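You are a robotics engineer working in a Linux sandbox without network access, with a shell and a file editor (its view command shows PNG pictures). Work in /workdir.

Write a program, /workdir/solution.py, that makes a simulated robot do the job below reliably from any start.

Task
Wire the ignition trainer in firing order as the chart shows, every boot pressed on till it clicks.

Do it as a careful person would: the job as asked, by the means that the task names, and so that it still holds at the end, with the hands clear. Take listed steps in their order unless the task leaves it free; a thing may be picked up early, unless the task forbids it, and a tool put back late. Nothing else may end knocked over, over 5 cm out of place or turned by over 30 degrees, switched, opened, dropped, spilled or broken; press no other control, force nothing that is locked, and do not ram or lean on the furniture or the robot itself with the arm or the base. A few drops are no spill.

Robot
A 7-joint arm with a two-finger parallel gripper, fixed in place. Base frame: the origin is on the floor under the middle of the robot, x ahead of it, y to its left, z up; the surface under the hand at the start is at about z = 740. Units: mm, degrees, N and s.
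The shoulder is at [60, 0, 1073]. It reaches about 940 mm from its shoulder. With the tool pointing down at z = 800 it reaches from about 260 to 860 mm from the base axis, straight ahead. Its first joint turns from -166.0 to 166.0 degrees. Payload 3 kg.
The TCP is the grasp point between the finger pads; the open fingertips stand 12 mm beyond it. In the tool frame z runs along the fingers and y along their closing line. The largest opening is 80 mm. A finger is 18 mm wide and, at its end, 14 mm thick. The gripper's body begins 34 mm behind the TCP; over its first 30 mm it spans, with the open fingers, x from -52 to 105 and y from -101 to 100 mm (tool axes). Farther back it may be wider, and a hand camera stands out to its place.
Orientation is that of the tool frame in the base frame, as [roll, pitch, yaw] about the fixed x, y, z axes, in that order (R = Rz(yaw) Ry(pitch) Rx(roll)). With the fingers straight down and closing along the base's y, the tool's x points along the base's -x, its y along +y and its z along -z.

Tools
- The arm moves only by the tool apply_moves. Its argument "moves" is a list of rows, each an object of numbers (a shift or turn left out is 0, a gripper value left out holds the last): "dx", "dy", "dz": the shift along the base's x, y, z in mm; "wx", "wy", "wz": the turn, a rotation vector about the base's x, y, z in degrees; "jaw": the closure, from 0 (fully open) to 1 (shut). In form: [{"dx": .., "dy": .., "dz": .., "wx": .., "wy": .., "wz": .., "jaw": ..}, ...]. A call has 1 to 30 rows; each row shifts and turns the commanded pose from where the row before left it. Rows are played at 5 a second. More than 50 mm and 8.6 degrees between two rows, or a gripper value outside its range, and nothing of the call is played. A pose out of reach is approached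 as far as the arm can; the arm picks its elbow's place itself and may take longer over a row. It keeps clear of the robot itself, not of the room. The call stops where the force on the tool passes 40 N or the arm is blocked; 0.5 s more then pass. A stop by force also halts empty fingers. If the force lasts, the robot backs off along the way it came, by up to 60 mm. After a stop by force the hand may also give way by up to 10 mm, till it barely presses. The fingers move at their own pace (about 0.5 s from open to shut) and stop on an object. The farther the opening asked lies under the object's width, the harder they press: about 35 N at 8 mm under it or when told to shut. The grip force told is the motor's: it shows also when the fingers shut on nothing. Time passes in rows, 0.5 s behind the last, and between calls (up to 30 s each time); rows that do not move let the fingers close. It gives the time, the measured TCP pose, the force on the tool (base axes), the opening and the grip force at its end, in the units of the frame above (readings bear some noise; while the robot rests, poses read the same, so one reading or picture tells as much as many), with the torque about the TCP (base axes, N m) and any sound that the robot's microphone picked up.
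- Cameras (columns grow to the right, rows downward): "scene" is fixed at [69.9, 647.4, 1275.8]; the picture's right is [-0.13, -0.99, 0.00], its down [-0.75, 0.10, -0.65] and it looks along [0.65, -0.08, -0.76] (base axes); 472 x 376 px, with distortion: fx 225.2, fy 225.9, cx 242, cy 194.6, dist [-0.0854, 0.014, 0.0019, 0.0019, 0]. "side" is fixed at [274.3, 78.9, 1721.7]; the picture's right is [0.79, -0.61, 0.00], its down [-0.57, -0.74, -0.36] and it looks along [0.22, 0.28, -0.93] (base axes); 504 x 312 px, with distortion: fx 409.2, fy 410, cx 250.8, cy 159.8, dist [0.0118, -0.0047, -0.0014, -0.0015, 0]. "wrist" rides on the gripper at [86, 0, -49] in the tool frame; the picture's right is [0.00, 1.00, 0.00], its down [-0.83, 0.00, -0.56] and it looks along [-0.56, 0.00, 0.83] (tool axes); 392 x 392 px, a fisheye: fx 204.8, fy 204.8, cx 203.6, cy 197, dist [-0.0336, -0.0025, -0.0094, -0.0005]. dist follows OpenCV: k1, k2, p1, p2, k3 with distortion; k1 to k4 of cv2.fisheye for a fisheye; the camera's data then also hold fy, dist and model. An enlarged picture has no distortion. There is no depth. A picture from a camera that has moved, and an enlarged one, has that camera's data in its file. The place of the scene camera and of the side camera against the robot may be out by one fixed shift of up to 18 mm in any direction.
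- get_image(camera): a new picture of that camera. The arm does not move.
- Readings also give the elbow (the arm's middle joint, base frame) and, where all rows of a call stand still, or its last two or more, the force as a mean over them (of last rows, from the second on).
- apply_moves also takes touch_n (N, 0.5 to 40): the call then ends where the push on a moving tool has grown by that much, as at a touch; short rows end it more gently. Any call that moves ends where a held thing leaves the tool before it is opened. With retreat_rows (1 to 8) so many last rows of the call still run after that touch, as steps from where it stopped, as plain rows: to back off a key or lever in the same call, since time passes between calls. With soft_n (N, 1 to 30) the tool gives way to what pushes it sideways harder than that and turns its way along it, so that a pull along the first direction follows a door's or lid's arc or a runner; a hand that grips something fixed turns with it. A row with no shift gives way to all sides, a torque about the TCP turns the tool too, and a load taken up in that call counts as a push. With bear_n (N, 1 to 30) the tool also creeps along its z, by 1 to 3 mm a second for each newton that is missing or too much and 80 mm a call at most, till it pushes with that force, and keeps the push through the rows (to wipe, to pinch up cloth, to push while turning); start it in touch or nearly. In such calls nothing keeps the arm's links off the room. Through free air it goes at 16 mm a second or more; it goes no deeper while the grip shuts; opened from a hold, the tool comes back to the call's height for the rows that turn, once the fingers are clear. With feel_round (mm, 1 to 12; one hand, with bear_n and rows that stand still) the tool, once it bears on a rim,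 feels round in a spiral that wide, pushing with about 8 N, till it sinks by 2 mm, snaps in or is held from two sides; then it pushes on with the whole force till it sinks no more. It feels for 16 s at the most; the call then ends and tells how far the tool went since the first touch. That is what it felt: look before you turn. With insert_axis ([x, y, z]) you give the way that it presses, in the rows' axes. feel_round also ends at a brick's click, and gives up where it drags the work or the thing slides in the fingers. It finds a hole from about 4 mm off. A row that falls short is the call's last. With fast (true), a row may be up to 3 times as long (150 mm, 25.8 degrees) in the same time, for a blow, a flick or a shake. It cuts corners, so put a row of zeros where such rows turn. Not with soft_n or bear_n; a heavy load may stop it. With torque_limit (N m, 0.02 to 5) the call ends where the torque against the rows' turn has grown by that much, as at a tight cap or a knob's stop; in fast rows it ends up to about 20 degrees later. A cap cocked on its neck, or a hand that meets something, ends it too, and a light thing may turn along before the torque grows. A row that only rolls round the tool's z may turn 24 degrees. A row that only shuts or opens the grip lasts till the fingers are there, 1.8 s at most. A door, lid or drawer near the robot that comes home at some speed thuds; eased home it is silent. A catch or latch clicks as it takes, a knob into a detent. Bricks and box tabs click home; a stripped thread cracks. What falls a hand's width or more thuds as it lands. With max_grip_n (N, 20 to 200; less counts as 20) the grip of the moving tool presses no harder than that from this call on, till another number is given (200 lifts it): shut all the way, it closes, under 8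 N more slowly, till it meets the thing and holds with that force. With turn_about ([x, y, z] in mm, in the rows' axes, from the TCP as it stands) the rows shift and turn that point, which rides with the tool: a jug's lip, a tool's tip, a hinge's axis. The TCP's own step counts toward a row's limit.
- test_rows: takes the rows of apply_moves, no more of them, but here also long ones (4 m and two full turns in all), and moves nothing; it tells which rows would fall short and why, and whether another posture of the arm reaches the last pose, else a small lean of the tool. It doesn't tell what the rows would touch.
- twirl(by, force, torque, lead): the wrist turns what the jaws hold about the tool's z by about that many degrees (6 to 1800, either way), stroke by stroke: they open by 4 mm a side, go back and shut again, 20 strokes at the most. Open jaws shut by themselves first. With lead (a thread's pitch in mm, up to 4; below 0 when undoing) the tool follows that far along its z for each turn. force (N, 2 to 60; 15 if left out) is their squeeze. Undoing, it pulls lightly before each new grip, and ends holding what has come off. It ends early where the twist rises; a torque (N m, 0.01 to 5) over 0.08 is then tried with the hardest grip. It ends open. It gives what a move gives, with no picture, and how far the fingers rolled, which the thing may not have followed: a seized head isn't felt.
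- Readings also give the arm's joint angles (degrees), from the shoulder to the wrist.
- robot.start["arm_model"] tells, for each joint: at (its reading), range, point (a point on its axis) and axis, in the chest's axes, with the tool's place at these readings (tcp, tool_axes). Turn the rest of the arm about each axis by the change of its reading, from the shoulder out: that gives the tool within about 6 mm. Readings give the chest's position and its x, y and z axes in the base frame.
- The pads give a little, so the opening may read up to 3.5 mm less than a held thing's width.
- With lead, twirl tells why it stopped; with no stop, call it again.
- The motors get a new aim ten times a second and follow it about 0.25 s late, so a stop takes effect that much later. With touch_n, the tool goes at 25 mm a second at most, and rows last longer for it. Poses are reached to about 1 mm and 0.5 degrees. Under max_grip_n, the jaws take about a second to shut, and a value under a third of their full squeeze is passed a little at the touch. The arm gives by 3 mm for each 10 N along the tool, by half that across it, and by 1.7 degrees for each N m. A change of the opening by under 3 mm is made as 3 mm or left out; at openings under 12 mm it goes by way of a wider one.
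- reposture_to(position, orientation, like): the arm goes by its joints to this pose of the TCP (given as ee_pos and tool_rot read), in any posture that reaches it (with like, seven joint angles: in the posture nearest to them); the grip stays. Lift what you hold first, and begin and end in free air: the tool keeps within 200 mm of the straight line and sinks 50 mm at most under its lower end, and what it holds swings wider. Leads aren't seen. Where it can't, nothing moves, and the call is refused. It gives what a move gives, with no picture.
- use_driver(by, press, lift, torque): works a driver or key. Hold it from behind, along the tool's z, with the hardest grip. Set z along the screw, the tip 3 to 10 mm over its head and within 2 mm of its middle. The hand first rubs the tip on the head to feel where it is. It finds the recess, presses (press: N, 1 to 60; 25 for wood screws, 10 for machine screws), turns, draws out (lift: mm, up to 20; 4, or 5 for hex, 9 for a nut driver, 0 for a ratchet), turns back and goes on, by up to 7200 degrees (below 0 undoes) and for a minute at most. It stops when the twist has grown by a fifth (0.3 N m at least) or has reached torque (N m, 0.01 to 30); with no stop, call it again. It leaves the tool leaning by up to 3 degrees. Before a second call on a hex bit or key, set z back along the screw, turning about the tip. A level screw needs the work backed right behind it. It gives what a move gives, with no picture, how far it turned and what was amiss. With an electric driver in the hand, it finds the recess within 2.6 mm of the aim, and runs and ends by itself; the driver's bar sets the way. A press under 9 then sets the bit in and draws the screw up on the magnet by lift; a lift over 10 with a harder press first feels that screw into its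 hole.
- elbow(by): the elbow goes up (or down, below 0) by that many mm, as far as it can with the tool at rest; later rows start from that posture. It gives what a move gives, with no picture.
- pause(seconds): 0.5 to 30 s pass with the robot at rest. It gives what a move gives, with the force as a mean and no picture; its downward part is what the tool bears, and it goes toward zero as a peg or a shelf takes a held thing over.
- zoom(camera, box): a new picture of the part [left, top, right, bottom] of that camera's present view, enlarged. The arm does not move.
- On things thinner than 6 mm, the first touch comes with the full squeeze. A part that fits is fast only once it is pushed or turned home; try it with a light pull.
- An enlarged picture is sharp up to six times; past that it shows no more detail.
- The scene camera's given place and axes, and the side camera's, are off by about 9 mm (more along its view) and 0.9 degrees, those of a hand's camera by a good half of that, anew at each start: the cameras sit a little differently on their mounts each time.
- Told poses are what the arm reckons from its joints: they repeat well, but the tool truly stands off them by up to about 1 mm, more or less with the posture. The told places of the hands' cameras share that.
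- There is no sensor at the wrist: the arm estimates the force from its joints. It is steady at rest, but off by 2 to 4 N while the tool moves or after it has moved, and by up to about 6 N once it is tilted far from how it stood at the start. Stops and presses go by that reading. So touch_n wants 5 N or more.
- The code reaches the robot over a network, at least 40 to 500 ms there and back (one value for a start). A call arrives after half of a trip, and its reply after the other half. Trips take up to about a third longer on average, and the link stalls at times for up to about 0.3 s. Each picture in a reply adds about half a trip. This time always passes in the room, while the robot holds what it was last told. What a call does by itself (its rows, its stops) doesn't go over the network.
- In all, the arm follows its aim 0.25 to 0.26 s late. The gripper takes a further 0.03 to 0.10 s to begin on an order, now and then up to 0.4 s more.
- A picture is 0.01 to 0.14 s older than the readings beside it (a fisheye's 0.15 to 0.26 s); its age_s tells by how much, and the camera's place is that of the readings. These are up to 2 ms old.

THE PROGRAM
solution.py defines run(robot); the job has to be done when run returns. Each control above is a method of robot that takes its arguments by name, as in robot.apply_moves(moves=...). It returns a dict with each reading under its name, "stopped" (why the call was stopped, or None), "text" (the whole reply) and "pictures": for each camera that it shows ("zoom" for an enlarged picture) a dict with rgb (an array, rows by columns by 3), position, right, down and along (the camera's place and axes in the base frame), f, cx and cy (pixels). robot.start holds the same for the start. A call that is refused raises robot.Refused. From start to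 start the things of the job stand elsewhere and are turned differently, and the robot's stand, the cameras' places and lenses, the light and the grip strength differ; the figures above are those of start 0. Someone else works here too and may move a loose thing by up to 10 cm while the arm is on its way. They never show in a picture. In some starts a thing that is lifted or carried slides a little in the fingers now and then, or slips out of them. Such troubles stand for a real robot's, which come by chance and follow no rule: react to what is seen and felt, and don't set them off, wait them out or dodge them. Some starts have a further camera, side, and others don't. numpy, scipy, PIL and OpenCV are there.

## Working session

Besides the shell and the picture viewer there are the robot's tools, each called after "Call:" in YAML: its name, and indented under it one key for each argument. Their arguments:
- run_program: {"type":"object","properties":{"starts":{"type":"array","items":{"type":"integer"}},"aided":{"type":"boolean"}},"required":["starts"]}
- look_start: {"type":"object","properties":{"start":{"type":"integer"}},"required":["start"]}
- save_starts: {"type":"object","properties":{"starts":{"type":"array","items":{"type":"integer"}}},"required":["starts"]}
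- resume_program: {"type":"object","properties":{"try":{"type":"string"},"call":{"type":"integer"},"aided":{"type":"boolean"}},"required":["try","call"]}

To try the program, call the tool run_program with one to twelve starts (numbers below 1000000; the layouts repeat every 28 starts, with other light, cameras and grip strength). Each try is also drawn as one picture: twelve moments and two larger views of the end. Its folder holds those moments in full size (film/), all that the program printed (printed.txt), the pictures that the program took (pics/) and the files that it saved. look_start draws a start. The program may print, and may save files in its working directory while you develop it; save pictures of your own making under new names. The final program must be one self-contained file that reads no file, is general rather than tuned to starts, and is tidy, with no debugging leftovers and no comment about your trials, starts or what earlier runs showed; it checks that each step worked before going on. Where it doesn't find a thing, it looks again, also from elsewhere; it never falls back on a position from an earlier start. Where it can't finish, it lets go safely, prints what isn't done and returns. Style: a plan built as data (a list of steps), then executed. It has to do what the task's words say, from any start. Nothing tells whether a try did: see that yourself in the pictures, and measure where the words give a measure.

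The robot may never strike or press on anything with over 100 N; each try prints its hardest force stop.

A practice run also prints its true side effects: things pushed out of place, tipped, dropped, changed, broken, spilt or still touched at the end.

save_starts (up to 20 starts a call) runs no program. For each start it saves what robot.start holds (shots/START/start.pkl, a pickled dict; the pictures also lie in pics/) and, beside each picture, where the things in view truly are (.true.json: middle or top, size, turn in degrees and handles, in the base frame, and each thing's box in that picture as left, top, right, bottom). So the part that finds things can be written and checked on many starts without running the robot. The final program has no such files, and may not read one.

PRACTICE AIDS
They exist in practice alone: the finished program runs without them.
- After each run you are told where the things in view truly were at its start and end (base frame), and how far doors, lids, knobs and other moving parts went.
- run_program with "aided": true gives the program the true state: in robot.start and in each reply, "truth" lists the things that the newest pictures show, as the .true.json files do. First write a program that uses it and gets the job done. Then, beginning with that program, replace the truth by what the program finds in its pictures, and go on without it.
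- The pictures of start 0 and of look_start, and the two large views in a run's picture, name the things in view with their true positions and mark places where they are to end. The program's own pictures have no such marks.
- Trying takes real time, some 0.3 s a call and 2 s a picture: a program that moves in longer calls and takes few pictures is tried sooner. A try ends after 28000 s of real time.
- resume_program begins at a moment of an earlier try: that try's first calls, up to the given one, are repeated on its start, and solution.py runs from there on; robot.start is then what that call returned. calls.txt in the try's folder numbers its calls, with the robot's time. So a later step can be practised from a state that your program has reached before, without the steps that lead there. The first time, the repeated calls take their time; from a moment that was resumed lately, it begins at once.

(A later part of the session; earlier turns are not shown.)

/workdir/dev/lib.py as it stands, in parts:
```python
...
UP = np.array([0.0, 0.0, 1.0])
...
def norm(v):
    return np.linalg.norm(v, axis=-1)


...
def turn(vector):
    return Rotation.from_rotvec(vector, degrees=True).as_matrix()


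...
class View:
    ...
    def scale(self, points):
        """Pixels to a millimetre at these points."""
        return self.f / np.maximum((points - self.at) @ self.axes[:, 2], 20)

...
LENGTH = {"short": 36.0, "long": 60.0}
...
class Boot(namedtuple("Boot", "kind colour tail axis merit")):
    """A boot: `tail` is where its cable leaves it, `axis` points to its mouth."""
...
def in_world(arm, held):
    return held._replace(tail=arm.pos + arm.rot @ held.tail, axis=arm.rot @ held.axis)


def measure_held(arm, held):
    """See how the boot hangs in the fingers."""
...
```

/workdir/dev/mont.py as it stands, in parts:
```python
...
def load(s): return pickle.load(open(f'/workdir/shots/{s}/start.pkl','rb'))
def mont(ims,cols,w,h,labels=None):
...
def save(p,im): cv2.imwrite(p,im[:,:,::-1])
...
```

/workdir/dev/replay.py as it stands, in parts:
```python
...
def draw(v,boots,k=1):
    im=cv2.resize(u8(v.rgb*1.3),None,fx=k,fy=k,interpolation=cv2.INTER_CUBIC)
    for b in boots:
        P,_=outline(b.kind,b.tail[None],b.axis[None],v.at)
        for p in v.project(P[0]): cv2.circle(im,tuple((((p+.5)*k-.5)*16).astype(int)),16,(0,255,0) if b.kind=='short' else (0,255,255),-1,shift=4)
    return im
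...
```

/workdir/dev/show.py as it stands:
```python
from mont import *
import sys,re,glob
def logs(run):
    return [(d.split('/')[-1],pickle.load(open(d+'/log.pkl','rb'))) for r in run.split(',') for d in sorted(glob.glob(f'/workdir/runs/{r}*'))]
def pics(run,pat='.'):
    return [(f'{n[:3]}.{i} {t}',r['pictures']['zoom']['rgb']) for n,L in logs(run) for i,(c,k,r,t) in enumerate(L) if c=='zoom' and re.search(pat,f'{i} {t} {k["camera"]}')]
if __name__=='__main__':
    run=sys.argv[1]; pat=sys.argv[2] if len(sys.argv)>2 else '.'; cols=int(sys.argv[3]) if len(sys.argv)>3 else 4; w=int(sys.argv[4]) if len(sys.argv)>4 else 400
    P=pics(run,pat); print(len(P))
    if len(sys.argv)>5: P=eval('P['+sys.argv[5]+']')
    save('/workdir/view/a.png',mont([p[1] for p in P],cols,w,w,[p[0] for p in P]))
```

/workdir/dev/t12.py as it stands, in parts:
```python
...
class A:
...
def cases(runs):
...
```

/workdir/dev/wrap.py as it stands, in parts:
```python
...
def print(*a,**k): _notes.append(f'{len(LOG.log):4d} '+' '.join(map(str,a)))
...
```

View /workdir/start0/pics/000_scene.png

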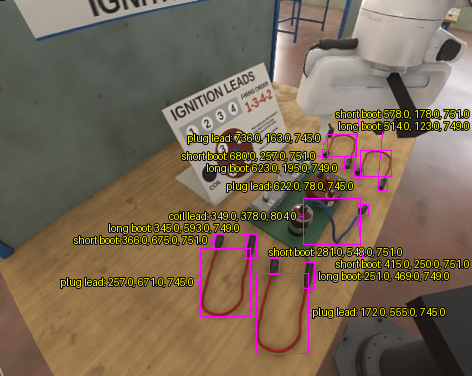

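View /workdir/view/a.png

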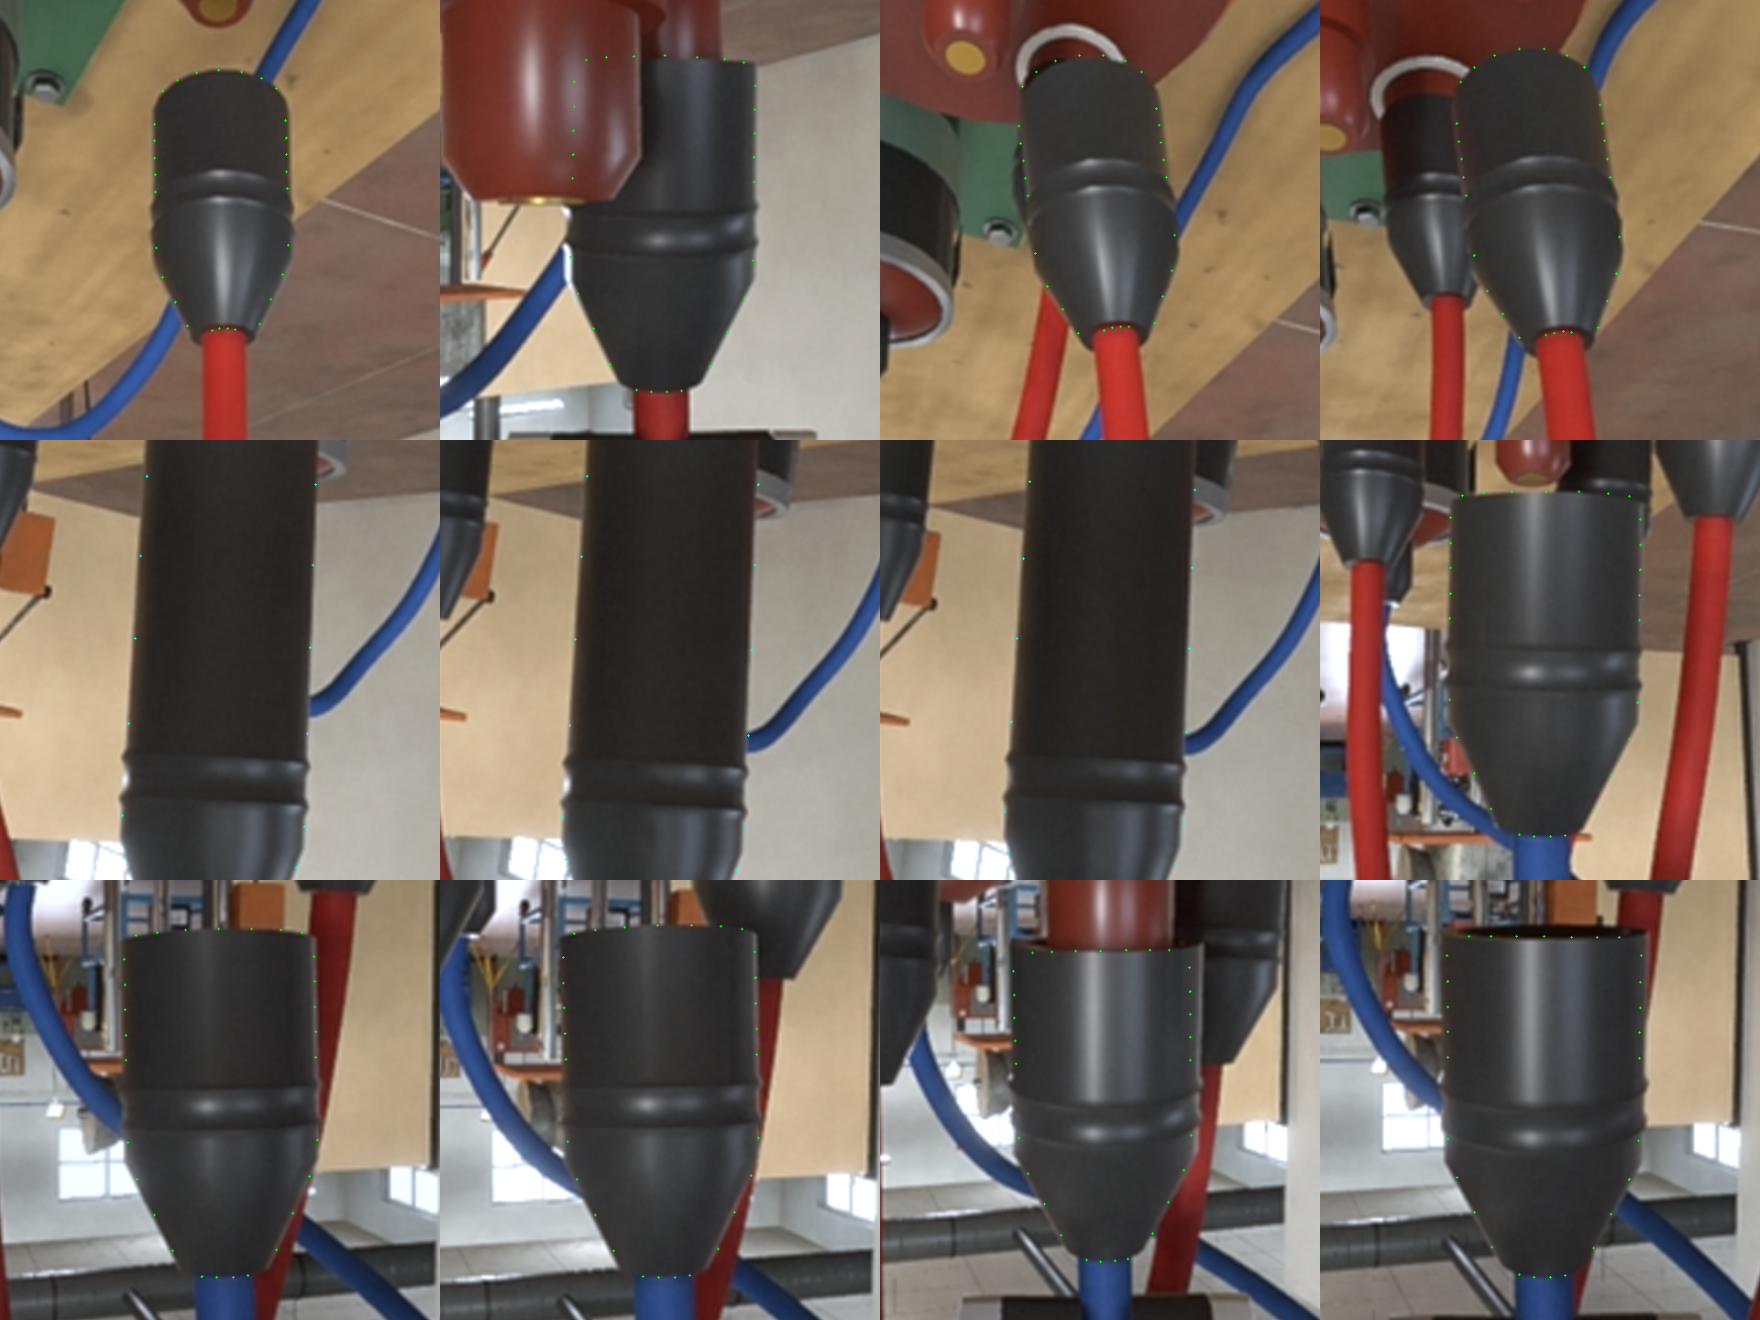

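```bash
cd /workdir && cat runs/029*/notes.txt | cut -c1-220; cd dev; time python t12.py 029
```

```text
   8 board [420. 450.   6.] 463.8760767680692 369.48957848801217 315.412388716726 0.4233601888020833
  26 calibrated 28 0.36943447874849394 [ 3.68 -1.65 -2.73 -0.32  0.03  0.23] [464.8 366.7 740.2] -44.98970684755365
  29 chart [  6. 225.  -2.] 0.7983017404566497
  29 STEP plug 1
  36   seen short [-289.  148.   11.] [ 0.9   0.43 -0.  ] 0.7
  36   seen long [-246.   75.    9.] [0.91 0.42 0.  ] 0.68
  36   seen long [-225.  -79.    9.] [0.95 0.31 0.04] 0.67
  36   seen short [-259.   -3.   11.] [0.95 0.29 0.08] 0.65
  36   grasp [-268.  -94.   16.] side [0. 0. 1.] y [ 0.32 -0.95  0.  ] 16.0 45 24 (11, 96, 96) 13
  44   close [-223.9  -79.7    8.7] [ 0.95  0.32 -0.02] 0.61
  44   grasp [-267.  -95.   16.] side [0. 0. 1.] y [ 0.32 -0.95 -0.  ] 16.0 45 24 (11, 96, 96) 13
  49   pinched 5.7 [ 0.2 -0.3 -0.4] [-0.1 -0.1  1.4]
  49   azimuth 395
  56    T l[-120, 112, 275]10 s[-71, 69, 213]21
  58   held [ 6.4  0.3 15.7] [ 0.81 -0.03  0.59] 0.61 [-123.3  116.9  244.8] 10
  61   held [ 6.4  0.3 16.3] [ 0.81 -0.02  0.59] 0.64 [-125.5  114.2  114.4] 10
  64   held [ 6.9  0.1 15.4] [ 0.79 -0.02  0.61] 0.62 [-126.4  115.   103.7] 11
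  66     10.9 [ 1.4 -3.2  1.6] 5.7 
  67     13.4 [ 0.8 -2.4  3.4] 5.7 
  68     15.1 [ 0.5 -2.6  6. ] 5.7 
  69     17.9 [ 0.2 -2.3  8.6] 5.7 
  70     19.4 [-0.  -1.9 10.5] 5.7 
  71     20.7 [ 0.2 -2.2 13.7] 5.7 
  72     22.4 [ 0.3 -1.7 17.8] 5.7 
  73     23.5 [ 0.5 -2.  21.1] 5.7 
  74     26.4 [ 0.8 -2.7 21.9] 5.7 snap
  83    T l[-125, 114, 100]1 s[-116, 57, 45]19
  83 STEP tower 1
  93   arch [-116.   49.   68.] 278 0.9 [0.9 0.8 0.8 0.8 0.8 0.8]
  93   grasp [-107.   24.  135.] side [0.98 0.16 0.06] y [ 0.17 -0.82 -0.54] 72.0 45 29 (10, 2, 96) 80
  98   pinched 5.7 [ 0.1  1.1 -0.4] [ 2.8 -0.2  3.7]
  99   azimuth 390
 102   held [47.2 -0.4 65.3] [ 0.76 -0.    0.64] 0.67 [-34.4 -30.6 119.4] 5
 105   held [46.9 -0.1 67. ] [ 0.79 -0.01  0.61] 0.7 [-26.  -26.4 115.5] 3
 108   held [47.3  0.3 64.6] [ 0.78 -0.01  0.63] 0.68 [-25.  -25.3 107.1] 1
 117   held [10.5  0.1 14.7] [0.81 0.02 0.58] 0.57 [-27.  -27.8  91.8] 5
 118     5.1 [-0.7 -1.1  4.6] 5.7 
 119     6.8 [ 0.2 -1.5  7.1] 5.7 
 120     9.1 [-0.  -1.  10.9] 5.7 
 121     10.8 [-0.1 -0.3 13.7] 5.7 
 122     11.4 [-0.8 -0.8 18.6] 5.7 
 123     15.3 [-1.2 -0.1 17.6] 5.7 snap
 132    T l[-124, 113, 100]2 s[-26, -26, 103]4
 132 STEP plug 2
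 139   seen short [-289.  148.   10.] [ 0.9   0.44 -0.02] 0.7
 139   seen long [-245.   76.    8.] [0.91 0.42 0.01] 0.68
 139   grasp [-287.   56.   16.] side [0. 0. 1.] y [ 0.42 -0.91  0.  ] 16.0 45 24 (11, 96, 96) 13
 147   close [-245.2   75.4    8.2] [ 0.9   0.43 -0.01] 0.61
 147   grasp [-287.   56.   16.] side [0. 0. 1.] y [ 0.43 -0.9   0.  ] 16.0 45 24 (11, 96, 96) 13
 152   pinched 5.4 [-0.4  0.  -0.1] [ 1.2 -0.8  1.1]
 152   azimuth 395
 159    T l[-124, 113, 100]2 s[-26, -26, 103]4 l[-51, 114, 275]11 s[-2, 69, 212]21
 161   held [ 6.2  0.4 16.6] [ 0.81 -0.02  0.58] 0.63 [-54.1 117.8 244.6] 10
 164   held [ 6.1  0.2 16.2] [ 0.81 -0.03  0.59] 0.63 [-55.6 114.6 114.8] 11
 167   held [ 6.6  0.1 16.3] [ 0.8  -0.02  0.6 ] 0.64 [-54.9 114.1 102.8] 10
 169     11.2 [ 1.9 -3.   1.2] 5.4 
 170     13.5 [ 1.4 -2.8  3.9] 5.4 
 171     15.4 [ 0.9 -3.   7.4] 5.4 
 172     16.6 [ 0.8 -2.6 10.1] 5.4 
 173     19.5 [ 0.2 -2.8 10.6] 5.4 
 174     20.6 [-0.  -2.7 13.9] 5.4 
 175     21.8 [-0.3 -2.5 17.1] 5.4 
 176     23.7 [ 0.4 -1.9 20.7] 5.4 
 177     27.2 [ 0.  -1.5 20.7] 5.4 snap
 186    T l[-124, 113, 100]2 s[-26, -26, 103]4 l[-54, 114, 100]1 s[-47, 58, 46]19
 186 STEP tower 2
 196   arch [-49.  52.  64.] 276 0.9 [0.8 0.8 0.8 0.8 0.8 0.8]
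 196   grasp [-40.  22. 146.] side [ 1.    0.01 -0.01] y [ 0.   -0.92 -0.38] 88.0 45 24 (13, 5, 96) 80
 201   pinched 5.7 [-0.1 -0.8  0.6] [ 3.7 -0.2  1.7]
 202   azimuth 385
 205   held [56.  -8.5 71.9] [ 0.77 -0.13  0.62] 0.6 [ 14.  -16.2 123.7] 10
 208   held [56.4 -9.5 70.8] [ 0.77 -0.13  0.63] 0.57 [ 25.6 -24.4 117.3] 1
 211   held [56.6 -9.3 70.2] [ 0.75 -0.14  0.64] 0.55 [ 26.4 -26.4 106.4] 2
 220   held [10.7 -0.3 13.7] [ 0.84 -0.18  0.51] 0.56 [ 26.9 -25.9  92.5] 9
 221     5.7 [-0.2 -1.8  4.8] 5.7 
 222     7.7 [ 0.3 -1.6  8.4] 5.7 
 223     8.9 [-0.5 -0.4 12.5] 5.7 
 224     9.9 [-1.6  0.7 15.3] 5.7 
 225     11.2 [-2.5  1.2 21.7] 5.7 
 226     14.0 [-1.7  0.8 22. ] 5.7 snap
 235    T l[-124, 113, 100]2 s[-26, -26, 103]4 l[-54, 114, 100]3 s[26, -26, 104]6
 235 STEP plug 3
 243   seen long [ 207. -138.   10.] [-1.   -0.02  0.04] 0.7
 243   seen short [229.  74.  11.] [-0.96 -0.21  0.19] 0.69
 243   seen short [213. -54.  11.] [-0.99 -0.03  0.12] 0.68
 243   seen long [234. -10.  10.] [-0.99 -0.15  0.04] 0.66
 243   grasp [ 253. -137.   16.] side [0. 0. 1.] y [-0.02  1.   -0.  ] 16.0 45 24 (11, 96, 96) 13
 251   close [ 206.6 -138.1    8.8] [-1.   -0.02 -0.  ] 0.69
 251   grasp [ 253. -137.   16.] side [0. 0. 1.] y [-0.02  1.    0.  ] 16.0 45 24 (11, 96, 96) 13
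 256   pinched 5.7 [0.2 0.2 0.1] [1.1 0.4 3.6]
 256   azimuth 395
 264    T l[-124, 113, 100]2 s[-26, -26, 103]4 l[16, 109, 276]12 s[-3, 57, 279]55 l[-54, 114, 100]3 s[26, -26, 104]6
 266   held [ 6.4  0.4 15.4] [0.69 0.02 0.73] 0.62 [  8.7 109.3 246.1] 13
 269   held [ 7.5 -0.2 14.5] [0.68 0.07 0.73] 0.52 [ 17.  113.3 113.8] 12
 272   held [ 8.7  0.1 13.8] [0.7  0.07 0.71] 0.53 [ 17.4 116.4 103.1] 11
 275   held [ 9.8  0.  12.7] [0.67 0.07 0.74] 0.54 [ 14.6 114.2 103.1] 13
 277     10.9 [ 2.8 -0.8  2.9] 5.7 
 278     13.9 [ 2.3 -1.3  3.3] 5.7 
 279     15.3 [ 2.5 -1.4  5.7] 5.7 
 280     16.5 [ 2.9 -2.2  8.9] 5.7 
 281     19.9 [ 3.3 -1.5  9.5] 5.7 
 282     21.2 [ 2.8 -1.2 14. ] 5.7 
 283     22.2 [ 2.7 -1.8 17.2] 5.7 
 284     23.1 [ 2.7 -1.9 21.3] 5.7 
 285     24.4 [ 3.2 -0.8 24.7] 5.7 
 286     24.8 [ 4.2 -0.3 26.3] 5.7 
 287     25.7 [ 4.1 -0.6 27.8] 5.7 
 288     26.3 [ 4.2 -1.  29.4] 5.7 
 289     27.4 [ 4.1 -1.6 29.9] 5.7 snap
 298    T l[-124, 113, 100]2 s[-26, -26, 103]4 l[17, 114, 101]3 s[43, 89, 73]38 l[-54, 114, 100]3 s[26, -26, 104]6
 298 STEP tower 3
 308   arch [54. 91. 88.] 351 0.86 [0.9 0.9 0.8 0.8 0.8 0.8]
 308   grasp [ 64.  91. 100.] side [ 0.51 -0.79 -0.33] y [-0.47 -0.58  0.67] 16.0 38 29 (8, 2, 96) 54
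 313   pinched 6.0 [ 2.5 -2.6 -1. ] [ 1.4 -2.8  2.5]
 314   azimuth 358
 317   held [30.   0.3 22.9] [ 0.7  -0.03  0.71] 0.65 [-13.   26.6 106.1] 7
 320   held [29.8  0.1 22.9] [ 0.69 -0.03  0.72] 0.67 [-25.8  26.3 116.6] 0
 323   held [30.2  0.3 22.4] [ 0.68 -0.03  0.73] 0.61 [-25.9  25.7 105.9] 2
 332   held [11.8  0.  13.5] [0.71 0.01 0.7 ] 0.64 [-25.1  25.4  91.6] 2
 333     5.3 [ 0.9 -0.2  7.6] 5.7 
 334     7.0 [ 1.  -0.6 10.8] 5.7 
 335     8.7 [ 0.8 -0.2 14.8] 5.7 
 336     10.0 [ 1.  -0.9 17.5] 5.7 
 337     13.2 [ 2.4 -0.6 18.2] 5.7 snap
 346    T l[-124, 113, 100]2 s[-26, -26, 103]4 l[15, 114, 101]3 s[-25, 27, 104]3 l[-54, 114, 100]2 s[25, -26, 104]7
 346 STEP middle tower
 353   seen short [  46. -118.   12.] [ 0.99 -0.14  0.09] 0.64
 353   grasp [   4. -112.   16.] side [0. 0. 1.] y [ 0.47 -0.88  0.  ] 24.0 45 40 (8, 96, 96) 66
 361   close [  46.6 -118.5   10.6] [ 0.99 -0.1   0.02] 0.68
 361   grasp [   5. -114.   16.] side [0. 0. 1.] y [ 0.5  -0.86  0.  ] 24.0 45 40 (11, 96, 96) 62
 366   pinched 5.7 [ 0.7  0.4 -0.6] [ 0.3 -1.6  1.6]
 369   held [12.6  0.3 20.2] [0.85 0.02 0.52] 0.65 [ 64.6  20.  135.5] 14
 372   held [12.4  0.1 20.5] [ 0.83 -0.01  0.56] 0.66 [ -2.2   0.5 129.2] 3
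 375   held [12.3 -0.  20.6] [ 0.84 -0.02  0.54] 0.64 [  0.6   0.1 117.1] 2
 384   held [10.4  0.3 15.5] [ 0.88 -0.01  0.47] 0.54 [ -4.9  -1.  104.4] 4
 388   held [12.  -0.2 14.2] [0.88 0.01 0.48] 0.58 [  0.7  -0.5 128.1] 3
 391   held [ 9.   0.3 17.8] [ 0.98 -0.01  0.21] 0.58 [  5.9   1.6 120.3] 20
!!  "solution.py", line 1173, in run
    try: _run(LOG)
         ~~~~^^^^^
  File "solution.py", line 1140, in run
    connect(arm, room, step)
    ~~~~~~~^^^^^^^^^^^^^^^^^
  File "solution.py", line 1126, in connect
    seat(arm, held, top, rot)
    ~~~~^^^^^^^^^^^^^^^^^^^^^
  File "solution.py", line 1023, in seat
    held = hover(arm, held, top, rot)
  File "solution.py", line 997, in hover
    held = measure_held(arm, held)
  File "solution.py", line 954, in measure_held
    raise Trouble("the boot does not show below the fingers")
<run_path>.Trouble: the boot does not show below the fingers

029_start0 101 tower 1 [47.2 -0.4 65.5] [ 0.77 -0.    0.64] [-0.5 -1.3  1.3] 5.3 3 BAD
029_start0 104 tower 1 [46.9 -0.1 67. ] [ 0.79 -0.01  0.61] [ 0.2 -2.   3.4] 2.8 1 BAD
029_start0 116 tower 1 [10.5  0.1 14.7] [0.81 0.02 0.59] [0.2 0.1 1.2] 4.5 9 BAD
029_start0 204 tower 2 [56.  -8.5 71.7] [ 0.77 -0.13  0.63] [-0.3 -0.9  1.7] 9.7 7 BAD
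029_start0 207 tower 2 [56.4 -9.5 71. ] [ 0.77 -0.13  0.63] [ 0.1 -1.5  1.4] 0.8 3 BAD
029_start0 268 plug 3 [ 7.7 -0.2 14.3] [0.68 0.07 0.73] [-0.3 -0.7 -1. ] 12.2 9 BAD
029_start0 271 plug 3 [ 8.7  0.1 13.8] [0.7  0.07 0.71] [ 0.5 -1.2 -2.1] 11.2 9 BAD
029_start0 274 plug 3 [10.1  0.  12.3] [0.66 0.07 0.75] [ 0.2 -1.5 -2.6] 13.3 9 BAD
029_start0 368 middle tower [12.6  0.3 20.2] [0.85 0.02 0.53] [ 0.2 -0.9 -0.9] 13.5 11 
029_start0 371 middle tower [12.4  0.1 20.5] [ 0.83 -0.01  0.55] [-0.  -0.6 -0.2] 2.3 3 
029_start0 374 middle tower [12.3 -0.  20.5] [ 0.84 -0.02  0.55] [ 0.2 -0.6 -0.3] 2.5 3 
029_start0 383 middle tower [10.5  0.4 15.3] [ 0.88 -0.02  0.47] [0.2 0.4 3.9] 3.7 8 BAD
029_start0 387 middle tower [12.  -0.2 14.1] [0.88 0.01 0.48] [0.4 0.2 3. ] 2.7 8 BAD
029_start0 390 middle tower the boot does not show below the fingers
real	0m11.014s
user	0m10.895s
sys	0m0.437s
```

```bash
cd /workdir/dev && cat > t17.py <<'E'
from t12 import *
ims=[]
want=[int(x) for x in sys.argv[2].split(',')]
for n,v,post,kind,c,tilt,d in cases(sys.argv[1]):
    if v.i not in want: continue
    a=A(); a.pos,a.rot,a.opening=v.hand; a.view=lambda *x:v
    ax=turn([0,50,0])@UP; reach=norm(d)-LENGTH[kind]/2
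    h=measure_held(a,Boot(kind,'blue' if 'mid' in post else 'red',reach*ax,ax,0))
    b=in_world(a,h); print(v.rgb.shape, v.scale(b.middle))
    im=draw(v,[b],2); ims.append(im)
save('/workdir/view/a.png',mont(ims,2,784,784))
E
python t17.py 029 265,274,104,107
```

```text
  held [46.9 -0.1 67. ] [ 0.79 -0.01  0.61] 0.66 [-26.  -26.4 115.4] 3
(392, 392, 3) 2.301605304885495
  held [47.2  0.3 64.8] [ 0.78 -0.01  0.63] 0.64 [-25.  -25.4 107.1] 1
(392, 392, 3) 2.3340921000521013
  held [ 6.6  0.4 15.3] [0.68 0.02 0.73] 0.61 [  8.6 109.3 246.1] 13
(392, 392, 3) 3.266537652411875
  held [10.1  0.  12.3] [0.66 0.07 0.75] 0.5 [ 14.5 114.1 103.2] 13
(392, 392, 3) 3.5226954447075194
```

View /workdir/view/a.png

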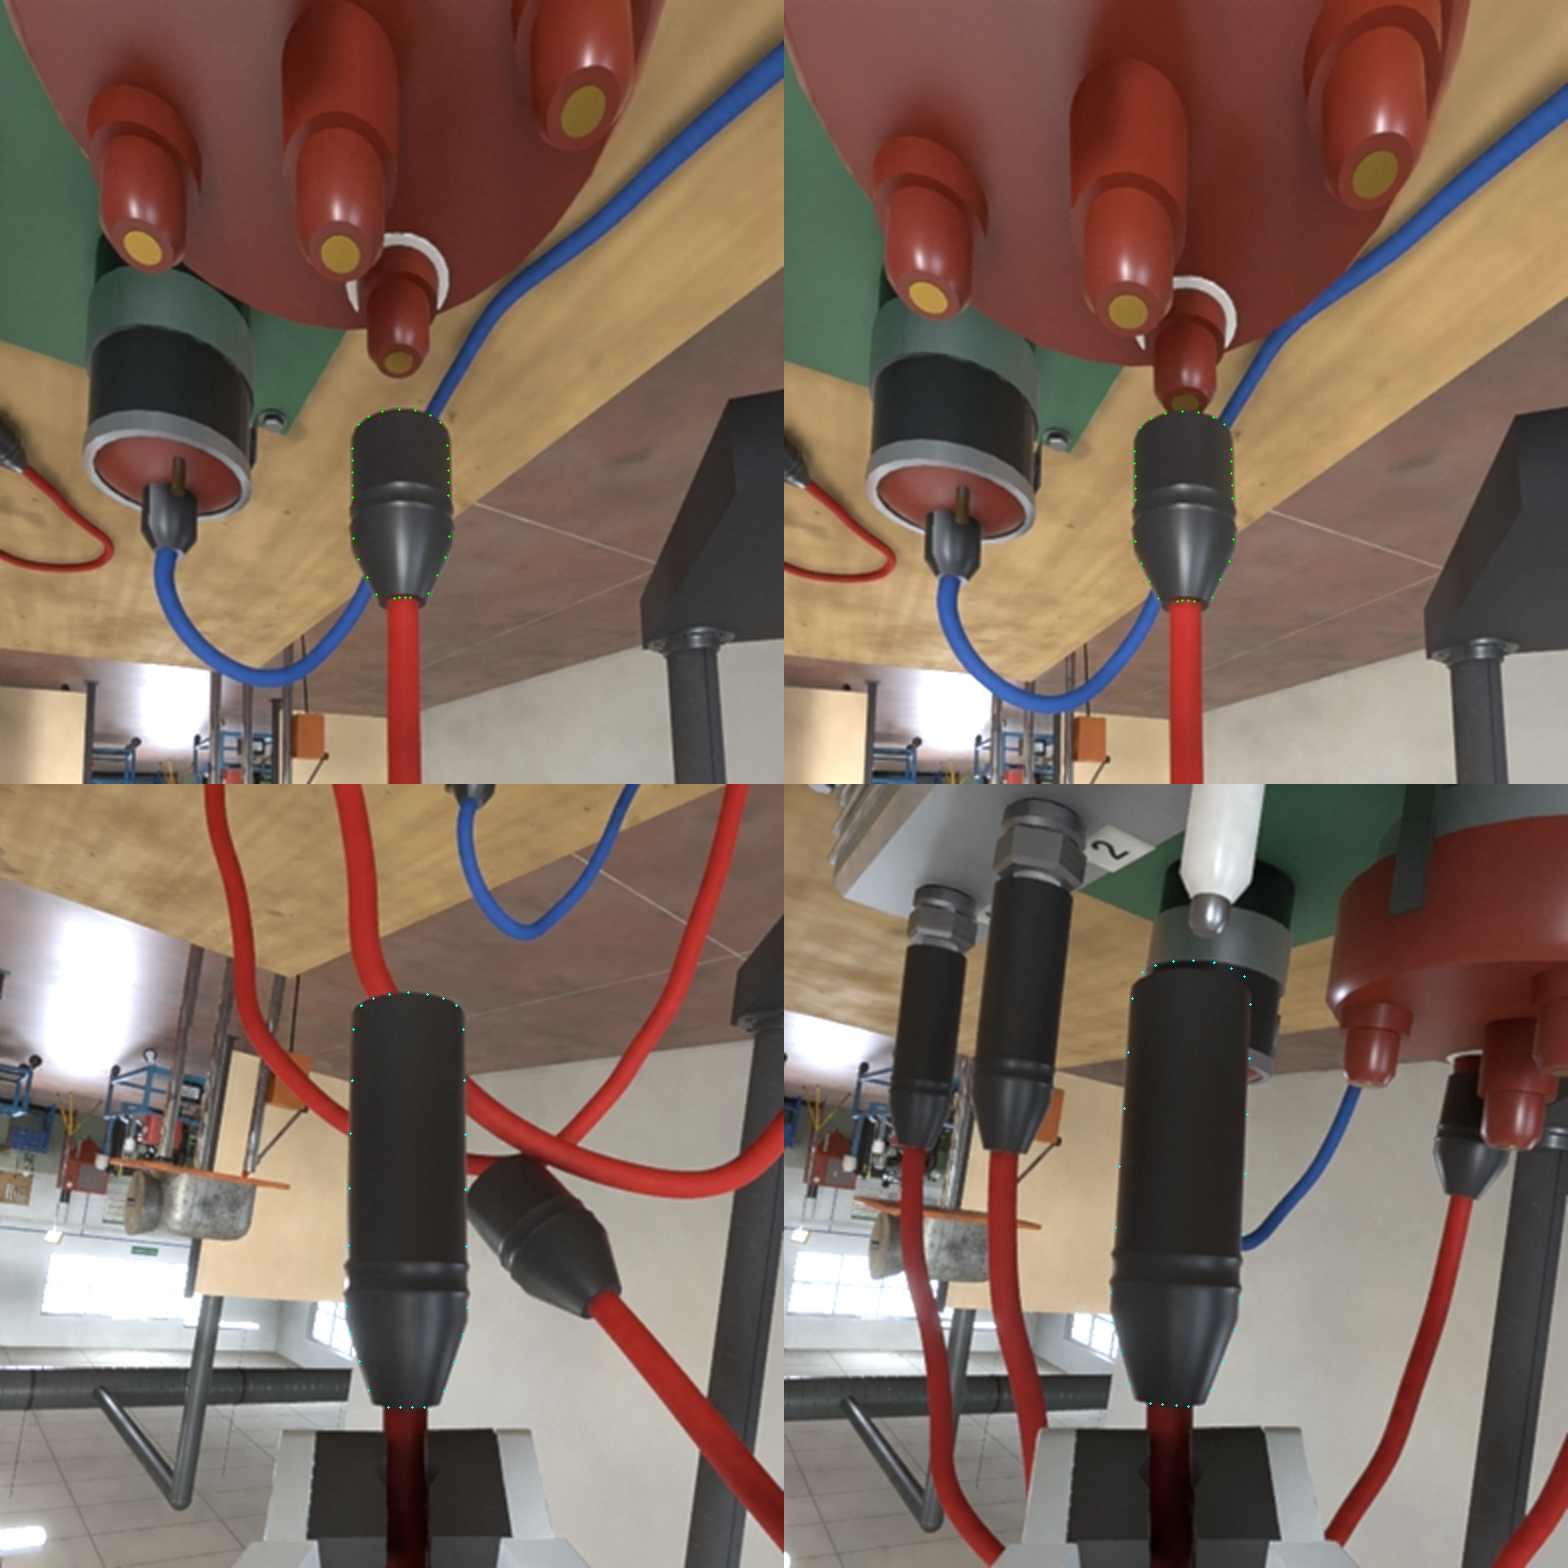

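```bash
cd /workdir/dev && cat t16.py | head -40; python - <<'E'
import json
T=json.load(open('/workdir/shots/0/pics/000_scene.true.json'))['things']
for t in T: print({k:v for k,v in t.items() if k!='box'})
E
```

```text
from replay import *
import json,pickle,io,contextlib,time
caps=np.load('caps.npy'); R=turn(UP*-45)
n,L=logs('022')[0]; arm=Arm(Fake(L)); arm.axes=R
for s in range(28):
    T={}; arm.origin=np.r_[caps[s],740.]
    for f in glob.glob(f'/workdir/shots/{s}/pics/*.true.json'):
        for t in json.load(open(f))['things']: T[(t['name'],tuple(t['centre']))]=t
    P=lambda p:(np.array(p)-arm.origin)@R
    C=np.array([P(c) for t in T.values() if 'lead' in t['name'] for c in t['corners']])
    blue=[P(t['corners'][-1]) for t in T.values() if 'coil' in t['name']][0]
    room=Room(np.array([0,220,0.])); out=[]
    for t in T.values():
        if 'boot' not in t['name']: continue
        c=P(t['centre']); kind=t['name'][:-5]
        if kind=='short' and norm(c-blue)>25: continue
        if kind=='long' and c[0]<0 and c[1]<150: continue
        tail=C[norm(C-c).argmin()]; ax=unit((c-tail)*[1,1,0]); b=Boot(kind,'red',c-ax*LENGTH[kind]/2,ax,1); t0=time.time()
        f=io.StringIO()
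        try:
            with contextlib.redirect_stdout(f): g=choose_grasp(arm,room,stub(b),UP,1)
            m=[int(arm.posture(g.pos+h*UP,g.rot)[1]) for h in (45,330)]
            out.append(f"{kind[0]}{c[:2].round().astype(int).tolist()}{round(azimuth_of(ax))}:c{f.getvalue().split()[-1]}"+(f' M{m}' if min(m)<5 else ''))
        except Trouble: out.append(f"{kind[0]}{c[:2].round().astype(int).tolist()}{round(azimuth_of(ax))}:NONE {time.time()-t0:.0f}s")
    print(s,' '.join(out))
{'name': 'plug lead', 'centre': [172.0, 555.0, 745.0], 'corners': [[266.0, 555.0, 751.0], [134.0, 611.0, 743.0], [111.0, 549.0, 743.0], [226.0, 481.0, 749.0]], 'top_z': 751.0}
{'name': 'long boot', 'centre': [251.0, 469.0, 749.0], 'size': [18.0, 18.0, 60.0], 'yaw': 66.0, 'tilt': 90, 'foot_top_z': [740.0, 758.0]}
{'name': 'short boot', 'centre': [281.0, 548.0, 751.0], 'size': [22.0, 22.0, 36.0], 'yaw': -151.0, 'tilt': 90, 'foot_top_z': [740.0, 762.0]}
{'name': 'plug lead', 'centre': [622.0, 78.0, 745.0], 'corners': [[678.0, 69.0, 743.0], [589.0, 167.0, 751.0], [534.0, 104.0, 749.0], [644.0, 16.0, 743.0]], 'top_z': 751.0}
{'name': 'long boot', 'centre': [514.0, 123.0, 749.0], 'size': [18.0, 18.0, 60.0], 'yaw': -157.0, 'tilt': 90, 'foot_top_z': [740.0, 758.0]}
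{'name': 'short boot', 'centre': [578.0, 178.0, 751.0], 'size': [22.0, 22.0, 36.0], 'yaw': 53.0, 'tilt': 90, 'foot_top_z': [740.0, 762.0]}
{'name': 'plug lead', 'centre': [257.0, 671.0, 745.0], 'corners': [[351.0, 681.0, 751.0], [214.0, 721.0, 743.0], [198.0, 658.0, 743.0], [319.0, 603.0, 749.0]], 'top_z': 751.0}
{'name': 'long boot', 'centre': [345.0, 593.0, 749.0], 'size': [18.0, 18.0, 60.0], 'yaw': 72.0, 'tilt': 90, 'foot_top_z': [740.0, 758.0]}
{'name': 'short boot', 'centre': [366.0, 675.0, 751.0], 'size': [22.0, 22.0, 36.0], 'yaw': -145.0, 'tilt': 90, 'foot_top_z': [740.0, 762.0]}
{'name': 'plug lead', 'centre': [736.0, 163.0, 745.0], 'corners': [[793.0, 161.0, 743.0], [693.0, 248.0, 751.0], [646.0, 178.0, 749.0], [766.0, 104.0, 743.0]], 'top_z': 751.0}
{'name': 'long boot', 'centre': [623.0, 195.0, 749.0], 'size': [18.0, 18.0, 60.0], 'yaw': -150.0, 'tilt': 90, 'foot_top_z': [740.0, 758.0]}
{'name': 'short boot', 'centre': [680.0, 257.0, 751.0], 'size': [22.0, 22.0, 36.0], 'yaw': 60.0, 'tilt': 90, 'foot_top_z': [740.0, 762.0]}
{'name': 'coil lead', 'centre': [349.0, 378.0, 804.0], 'corners': [[383.0, 461.0, 854.0], [333.0, 423.0, 871.0], [405.0, 263.0, 751.0], [405.0, 263.0, 751.0]], 'top_z': 888.0}
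{'name': 'short boot', 'centre': [415.0, 250.0, 751.0], 'size': [22.0, 22.0, 36.0], 'yaw': -144.0, 'tilt': 90, 'foot_top_z': [740.0, 762.0]}
```

```bash
cd /workdir/dev && cat > t18.py <<'E'
# plan view of all layouts
from replay import *
import json
caps=np.load('caps.npy'); R=turn(UP*-45); ims=[]
for s in range(28):
    T={}; o=np.r_[caps[s],740.]
    for f in glob.glob(f'/workdir/shots/{s}/pics/*.true.json'):
        for t in json.load(open(f))['things']: T[(t['name'],tuple(t['centre']))]=t
    P=lambda p:(np.array(p)-o)@R
    im=np.full((260,400,3),255,np.uint8); q=lambda p:(int(200+p[0]*.42),int(150-p[1]*.42))
    cv2.rectangle(im,q((-180,145)),q((140,-55)),(0,160,0),1); cv2.circle(im,q((0,0)),21,(160,0,0),1)
    for t in T.values():
        if 'lead' in t['name']: cv2.polylines(im,[np.array([q(P(c)) for c in t['corners']])],True,(0,0,255) if 'coil' in t['name'] else (255,0,0),1)
        else: cv2.circle(im,q(P(t['centre'])),5,(0,0,0),-1 if 'long' in t['name'] else 1)
    cv2.putText(im,str(s),(5,20),0,.6,(0,0,0),1); cv2.putText(im,str(P([0,0,740])[:2].round()),(130,250),0,.5,(0,0,0),1)
    ims.append(im)
save('/workdir/view/a.png',np.vstack([np.hstack(ims[i:i+4]) for i in range(0,28,4)]))
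E
python t18.py
```

```text
(no output)
```

View /workdir/view/a.png

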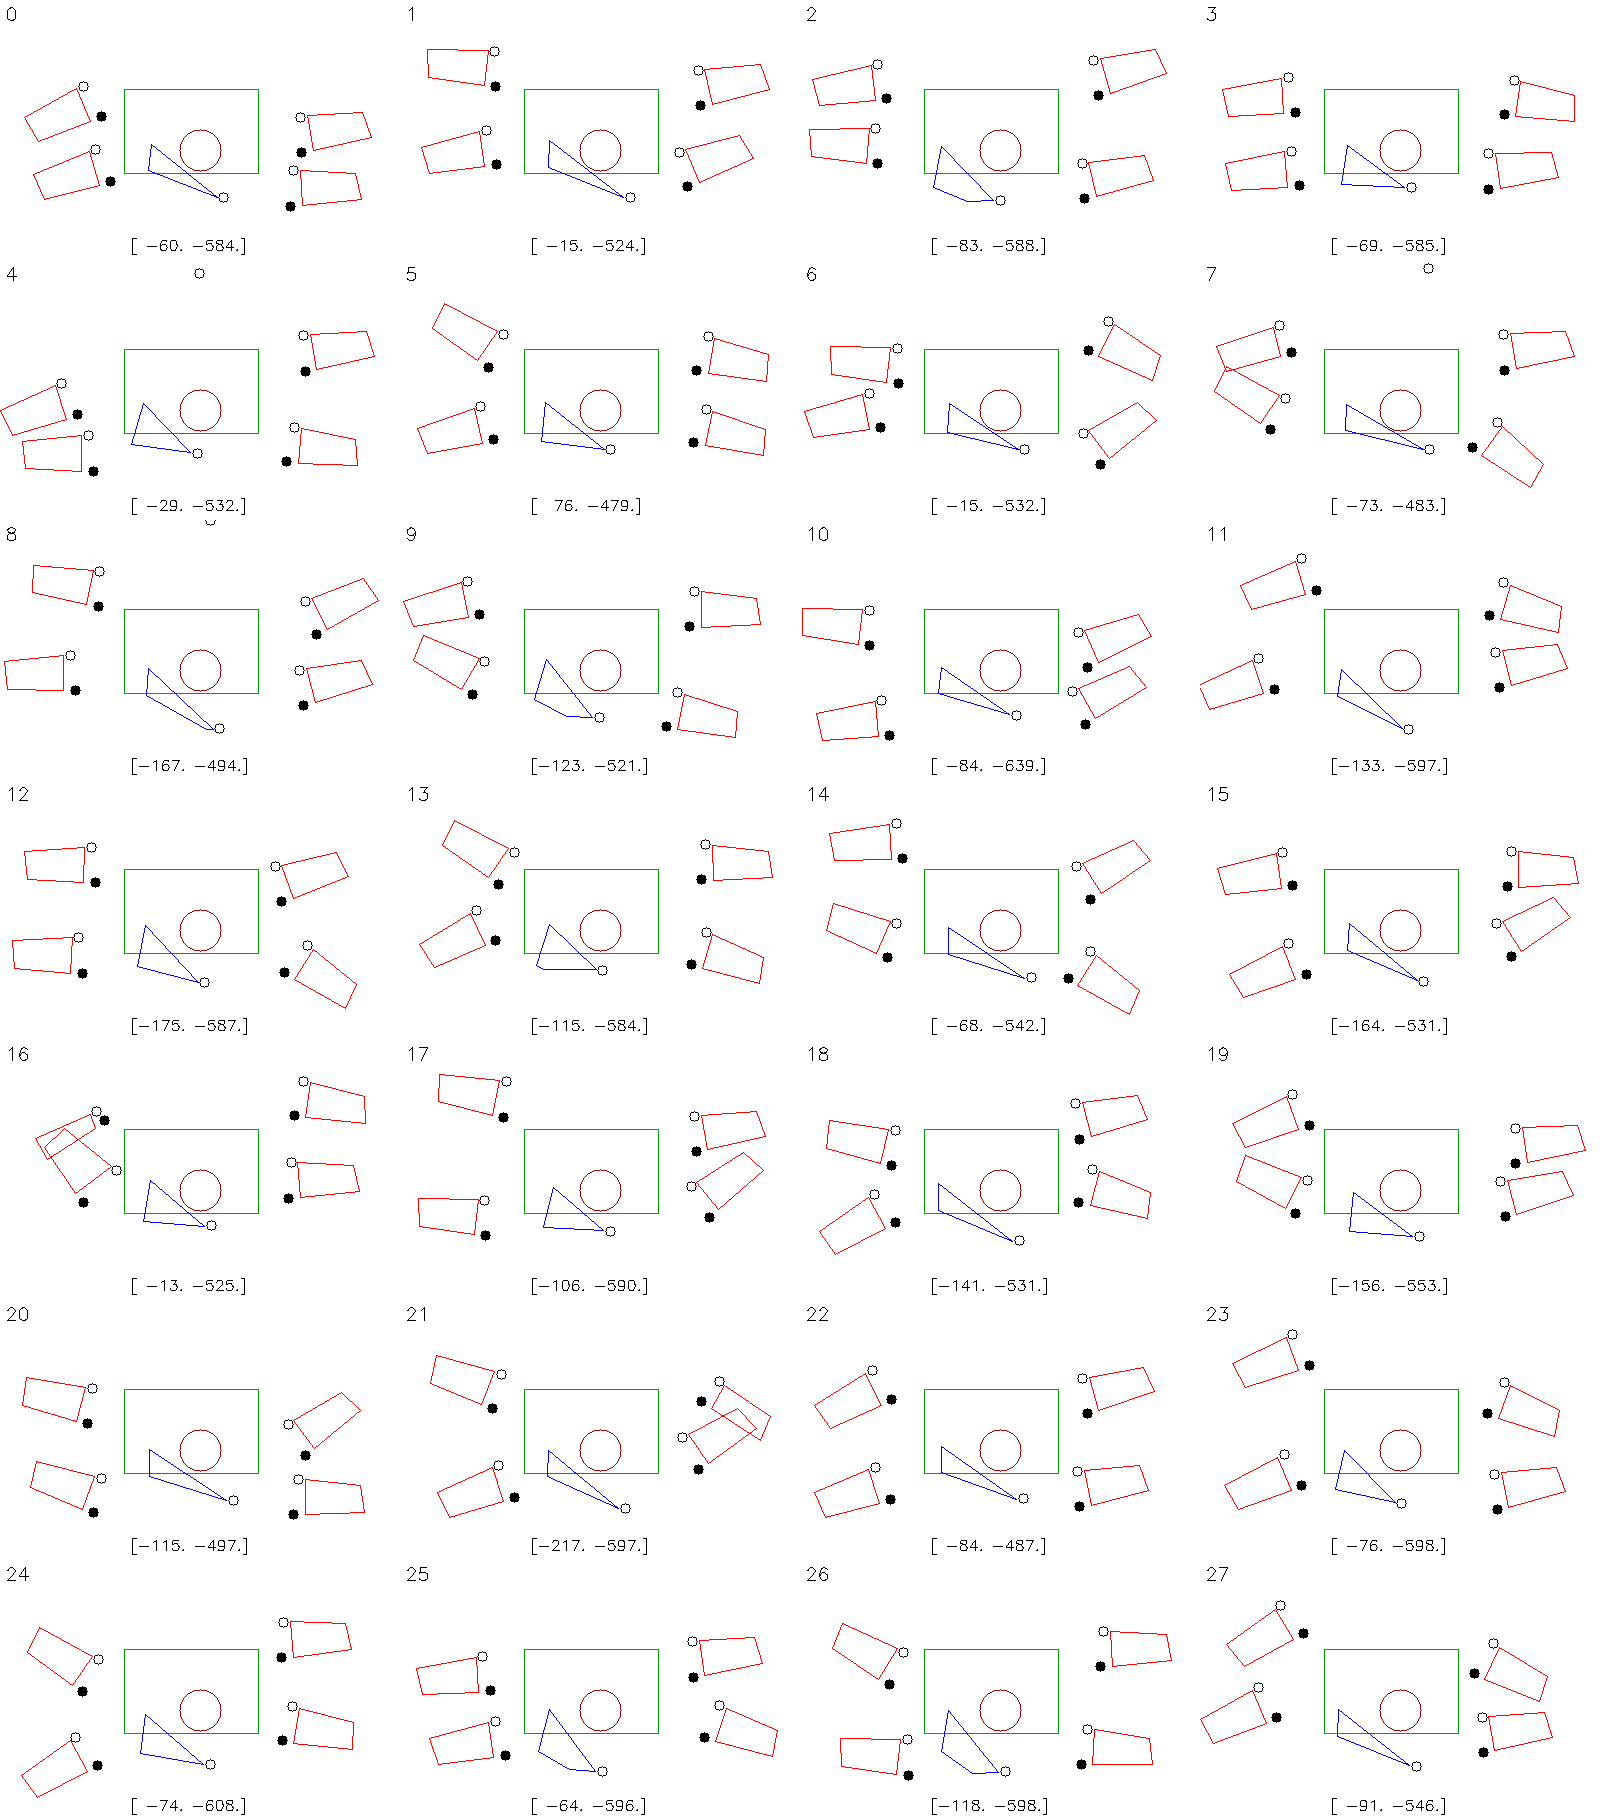

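```bash
cd /workdir && for r in 016 017 018 019 020 021 022 023 024 025 026 027 028; do for d in runs/$r*; do echo == $d; grep -hE ' T |arch|STEP|azimuth' $d/notes.txt $d/printed.txt 2>/dev/null | cut -c1-150 | head -14; done; done | head -150
```

```text
== runs/016_start0
== runs/017_start0
== runs/018_start0
== runs/019_start0
   T tower 1 plug lead [20.0, 28.0, 172.0]  242
   T tower 1 long boot [37.0, 47.0, 39.0] 7 
   T tower 1 short boot [-25.0, -25.0, 103.0] 2 
   T tower 1 coil lead [-90.0, -74.0, 64.0]  148
   T tower 1 short boot [47.0, -118.0, 11.0] 90 
== runs/020_start0
== runs/021_start0
== runs/022_start0
== runs/023_start0
== runs/023_start3
== runs/024_start0
   T plug 1 long boot [-125.0, 114.0, 99.0] 1
   T plug 1 short boot [-122.0, 56.0, 43.0] 19
  arch [-123.   49.   63.] 273 0.9 [0.8 0.8 0.8 0.8 0.8 0.8]
   T tower 1 long boot [-125.0, 114.0, 99.0] 1
   T tower 1 short boot [-118.0, 80.0, 85.0] 37
== runs/025_start0
   T plug 1 long boot [-125.0, 115.0, 101.0] 1
   T plug 1 short boot [-125.0, 58.0, 46.0] 19
  arch [-127.   51.   64.] 269 0.9 [0.8 0.8 0.8 0.8 0.8 0.7]
   T hover long boot [-124.0, 113.0, 101.0] 4
   T hover short boot [-22.0, -27.0, 143.0] 2
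   T hover long boot [-124.0, 113.0, 101.0] 4
   T hover short boot [-38.0, -27.0, 113.0] 9
   T hung long boot [-124.0, 113.0, 101.0] 4
   T hung short boot [-43.0, -27.0, 110.0] 26
   T loose long boot [-124.0, 113.0, 101.0] 3
   T loose short boot [-104.0, 101.0, 105.0] 50
   T loose short boot [-94.0, 103.0, 123.0] 49
   T tower 1 long boot [-124.0, 113.0, 101.0] 3
   T tower 1 short boot [-96.0, 92.0, 116.0] 42
== runs/026_start0
   T plug 1 long boot [-124.0, 114.0, 101.0] 0
   T plug 1 short boot [-123.0, 57.0, 45.0] 19
  arch [-125.   50.   65.] 272 0.9 [0.8 0.8 0.8 0.8 0.8 0.8]
   T hover short boot [-25.0, -22.0, 142.0] 2
   T hover short boot [-24.0, -25.0, 128.0] 2
   T hover short boot [-25.0, -26.0, 121.0] 1
   T hung short boot [-27.0, -26.0, 110.0] 4
   T loose short boot [-26.0, -27.0, 110.0] 3
   T loose short boot [-27.0, -26.0, 110.0] 5
   T tower 1 short boot [-54.0, 61.0, 92.0] 41
   T tower 1 short boot [-92.0, 80.0, 83.0] 36
== runs/027_start0
  29 STEP plug 1
  49   azimuth 395
  79    T l[-124, 114, 101]1 s[-108, 58, 45]19
  79 STEP tower 1
  89   arch [-107.   51.   66.] 288 0.91 [0.9 0.9 0.8 0.8 0.8 0.8]
  95   azimuth 390
  98   azimuth 390
 127    T l[-124, 113, 101]3 s[-26, -26, 104]2
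 127 STEP middle tower
 147   azimuth 360
 180    T l[-124, 113, 101]3 s[-26, -26, 104]2 s[1, 1, 114]2
 180 STEP plug 2
 200   azimuth 395
 232    T l[-124, 113, 101]3 s[-26, -26, 104]2 l[-54, 114, 99]1 s[-38, 61, 45]19 s[1, 1, 114]2
== runs/028_start0
  29 STEP plug 1
  49   azimuth 395
  79    T l[-125, 114, 100]1 s[-108, 59, 45]19
  79 STEP tower 1
  89   arch [-107.   53.   65.] 287 0.91 [0.9 0.9 0.8 0.8 0.8 0.8]
  95   azimuth 390
  98   azimuth 390
 127    T l[-124, 114, 100]2 s[-26, -26, 104]3
 127 STEP plug 2
 147   azimuth 395
 178    T l[-124, 114, 100]2 s[-26, -26, 104]3 l[-54, 114, 100]1 s[-39, 58, 44]19
 178 STEP tower 2
 188   arch [-39.  50.  66.] 285 0.91 [0.8 0.8 0.8 0.8 0.8 0.8]
 194   azimuth 385
```

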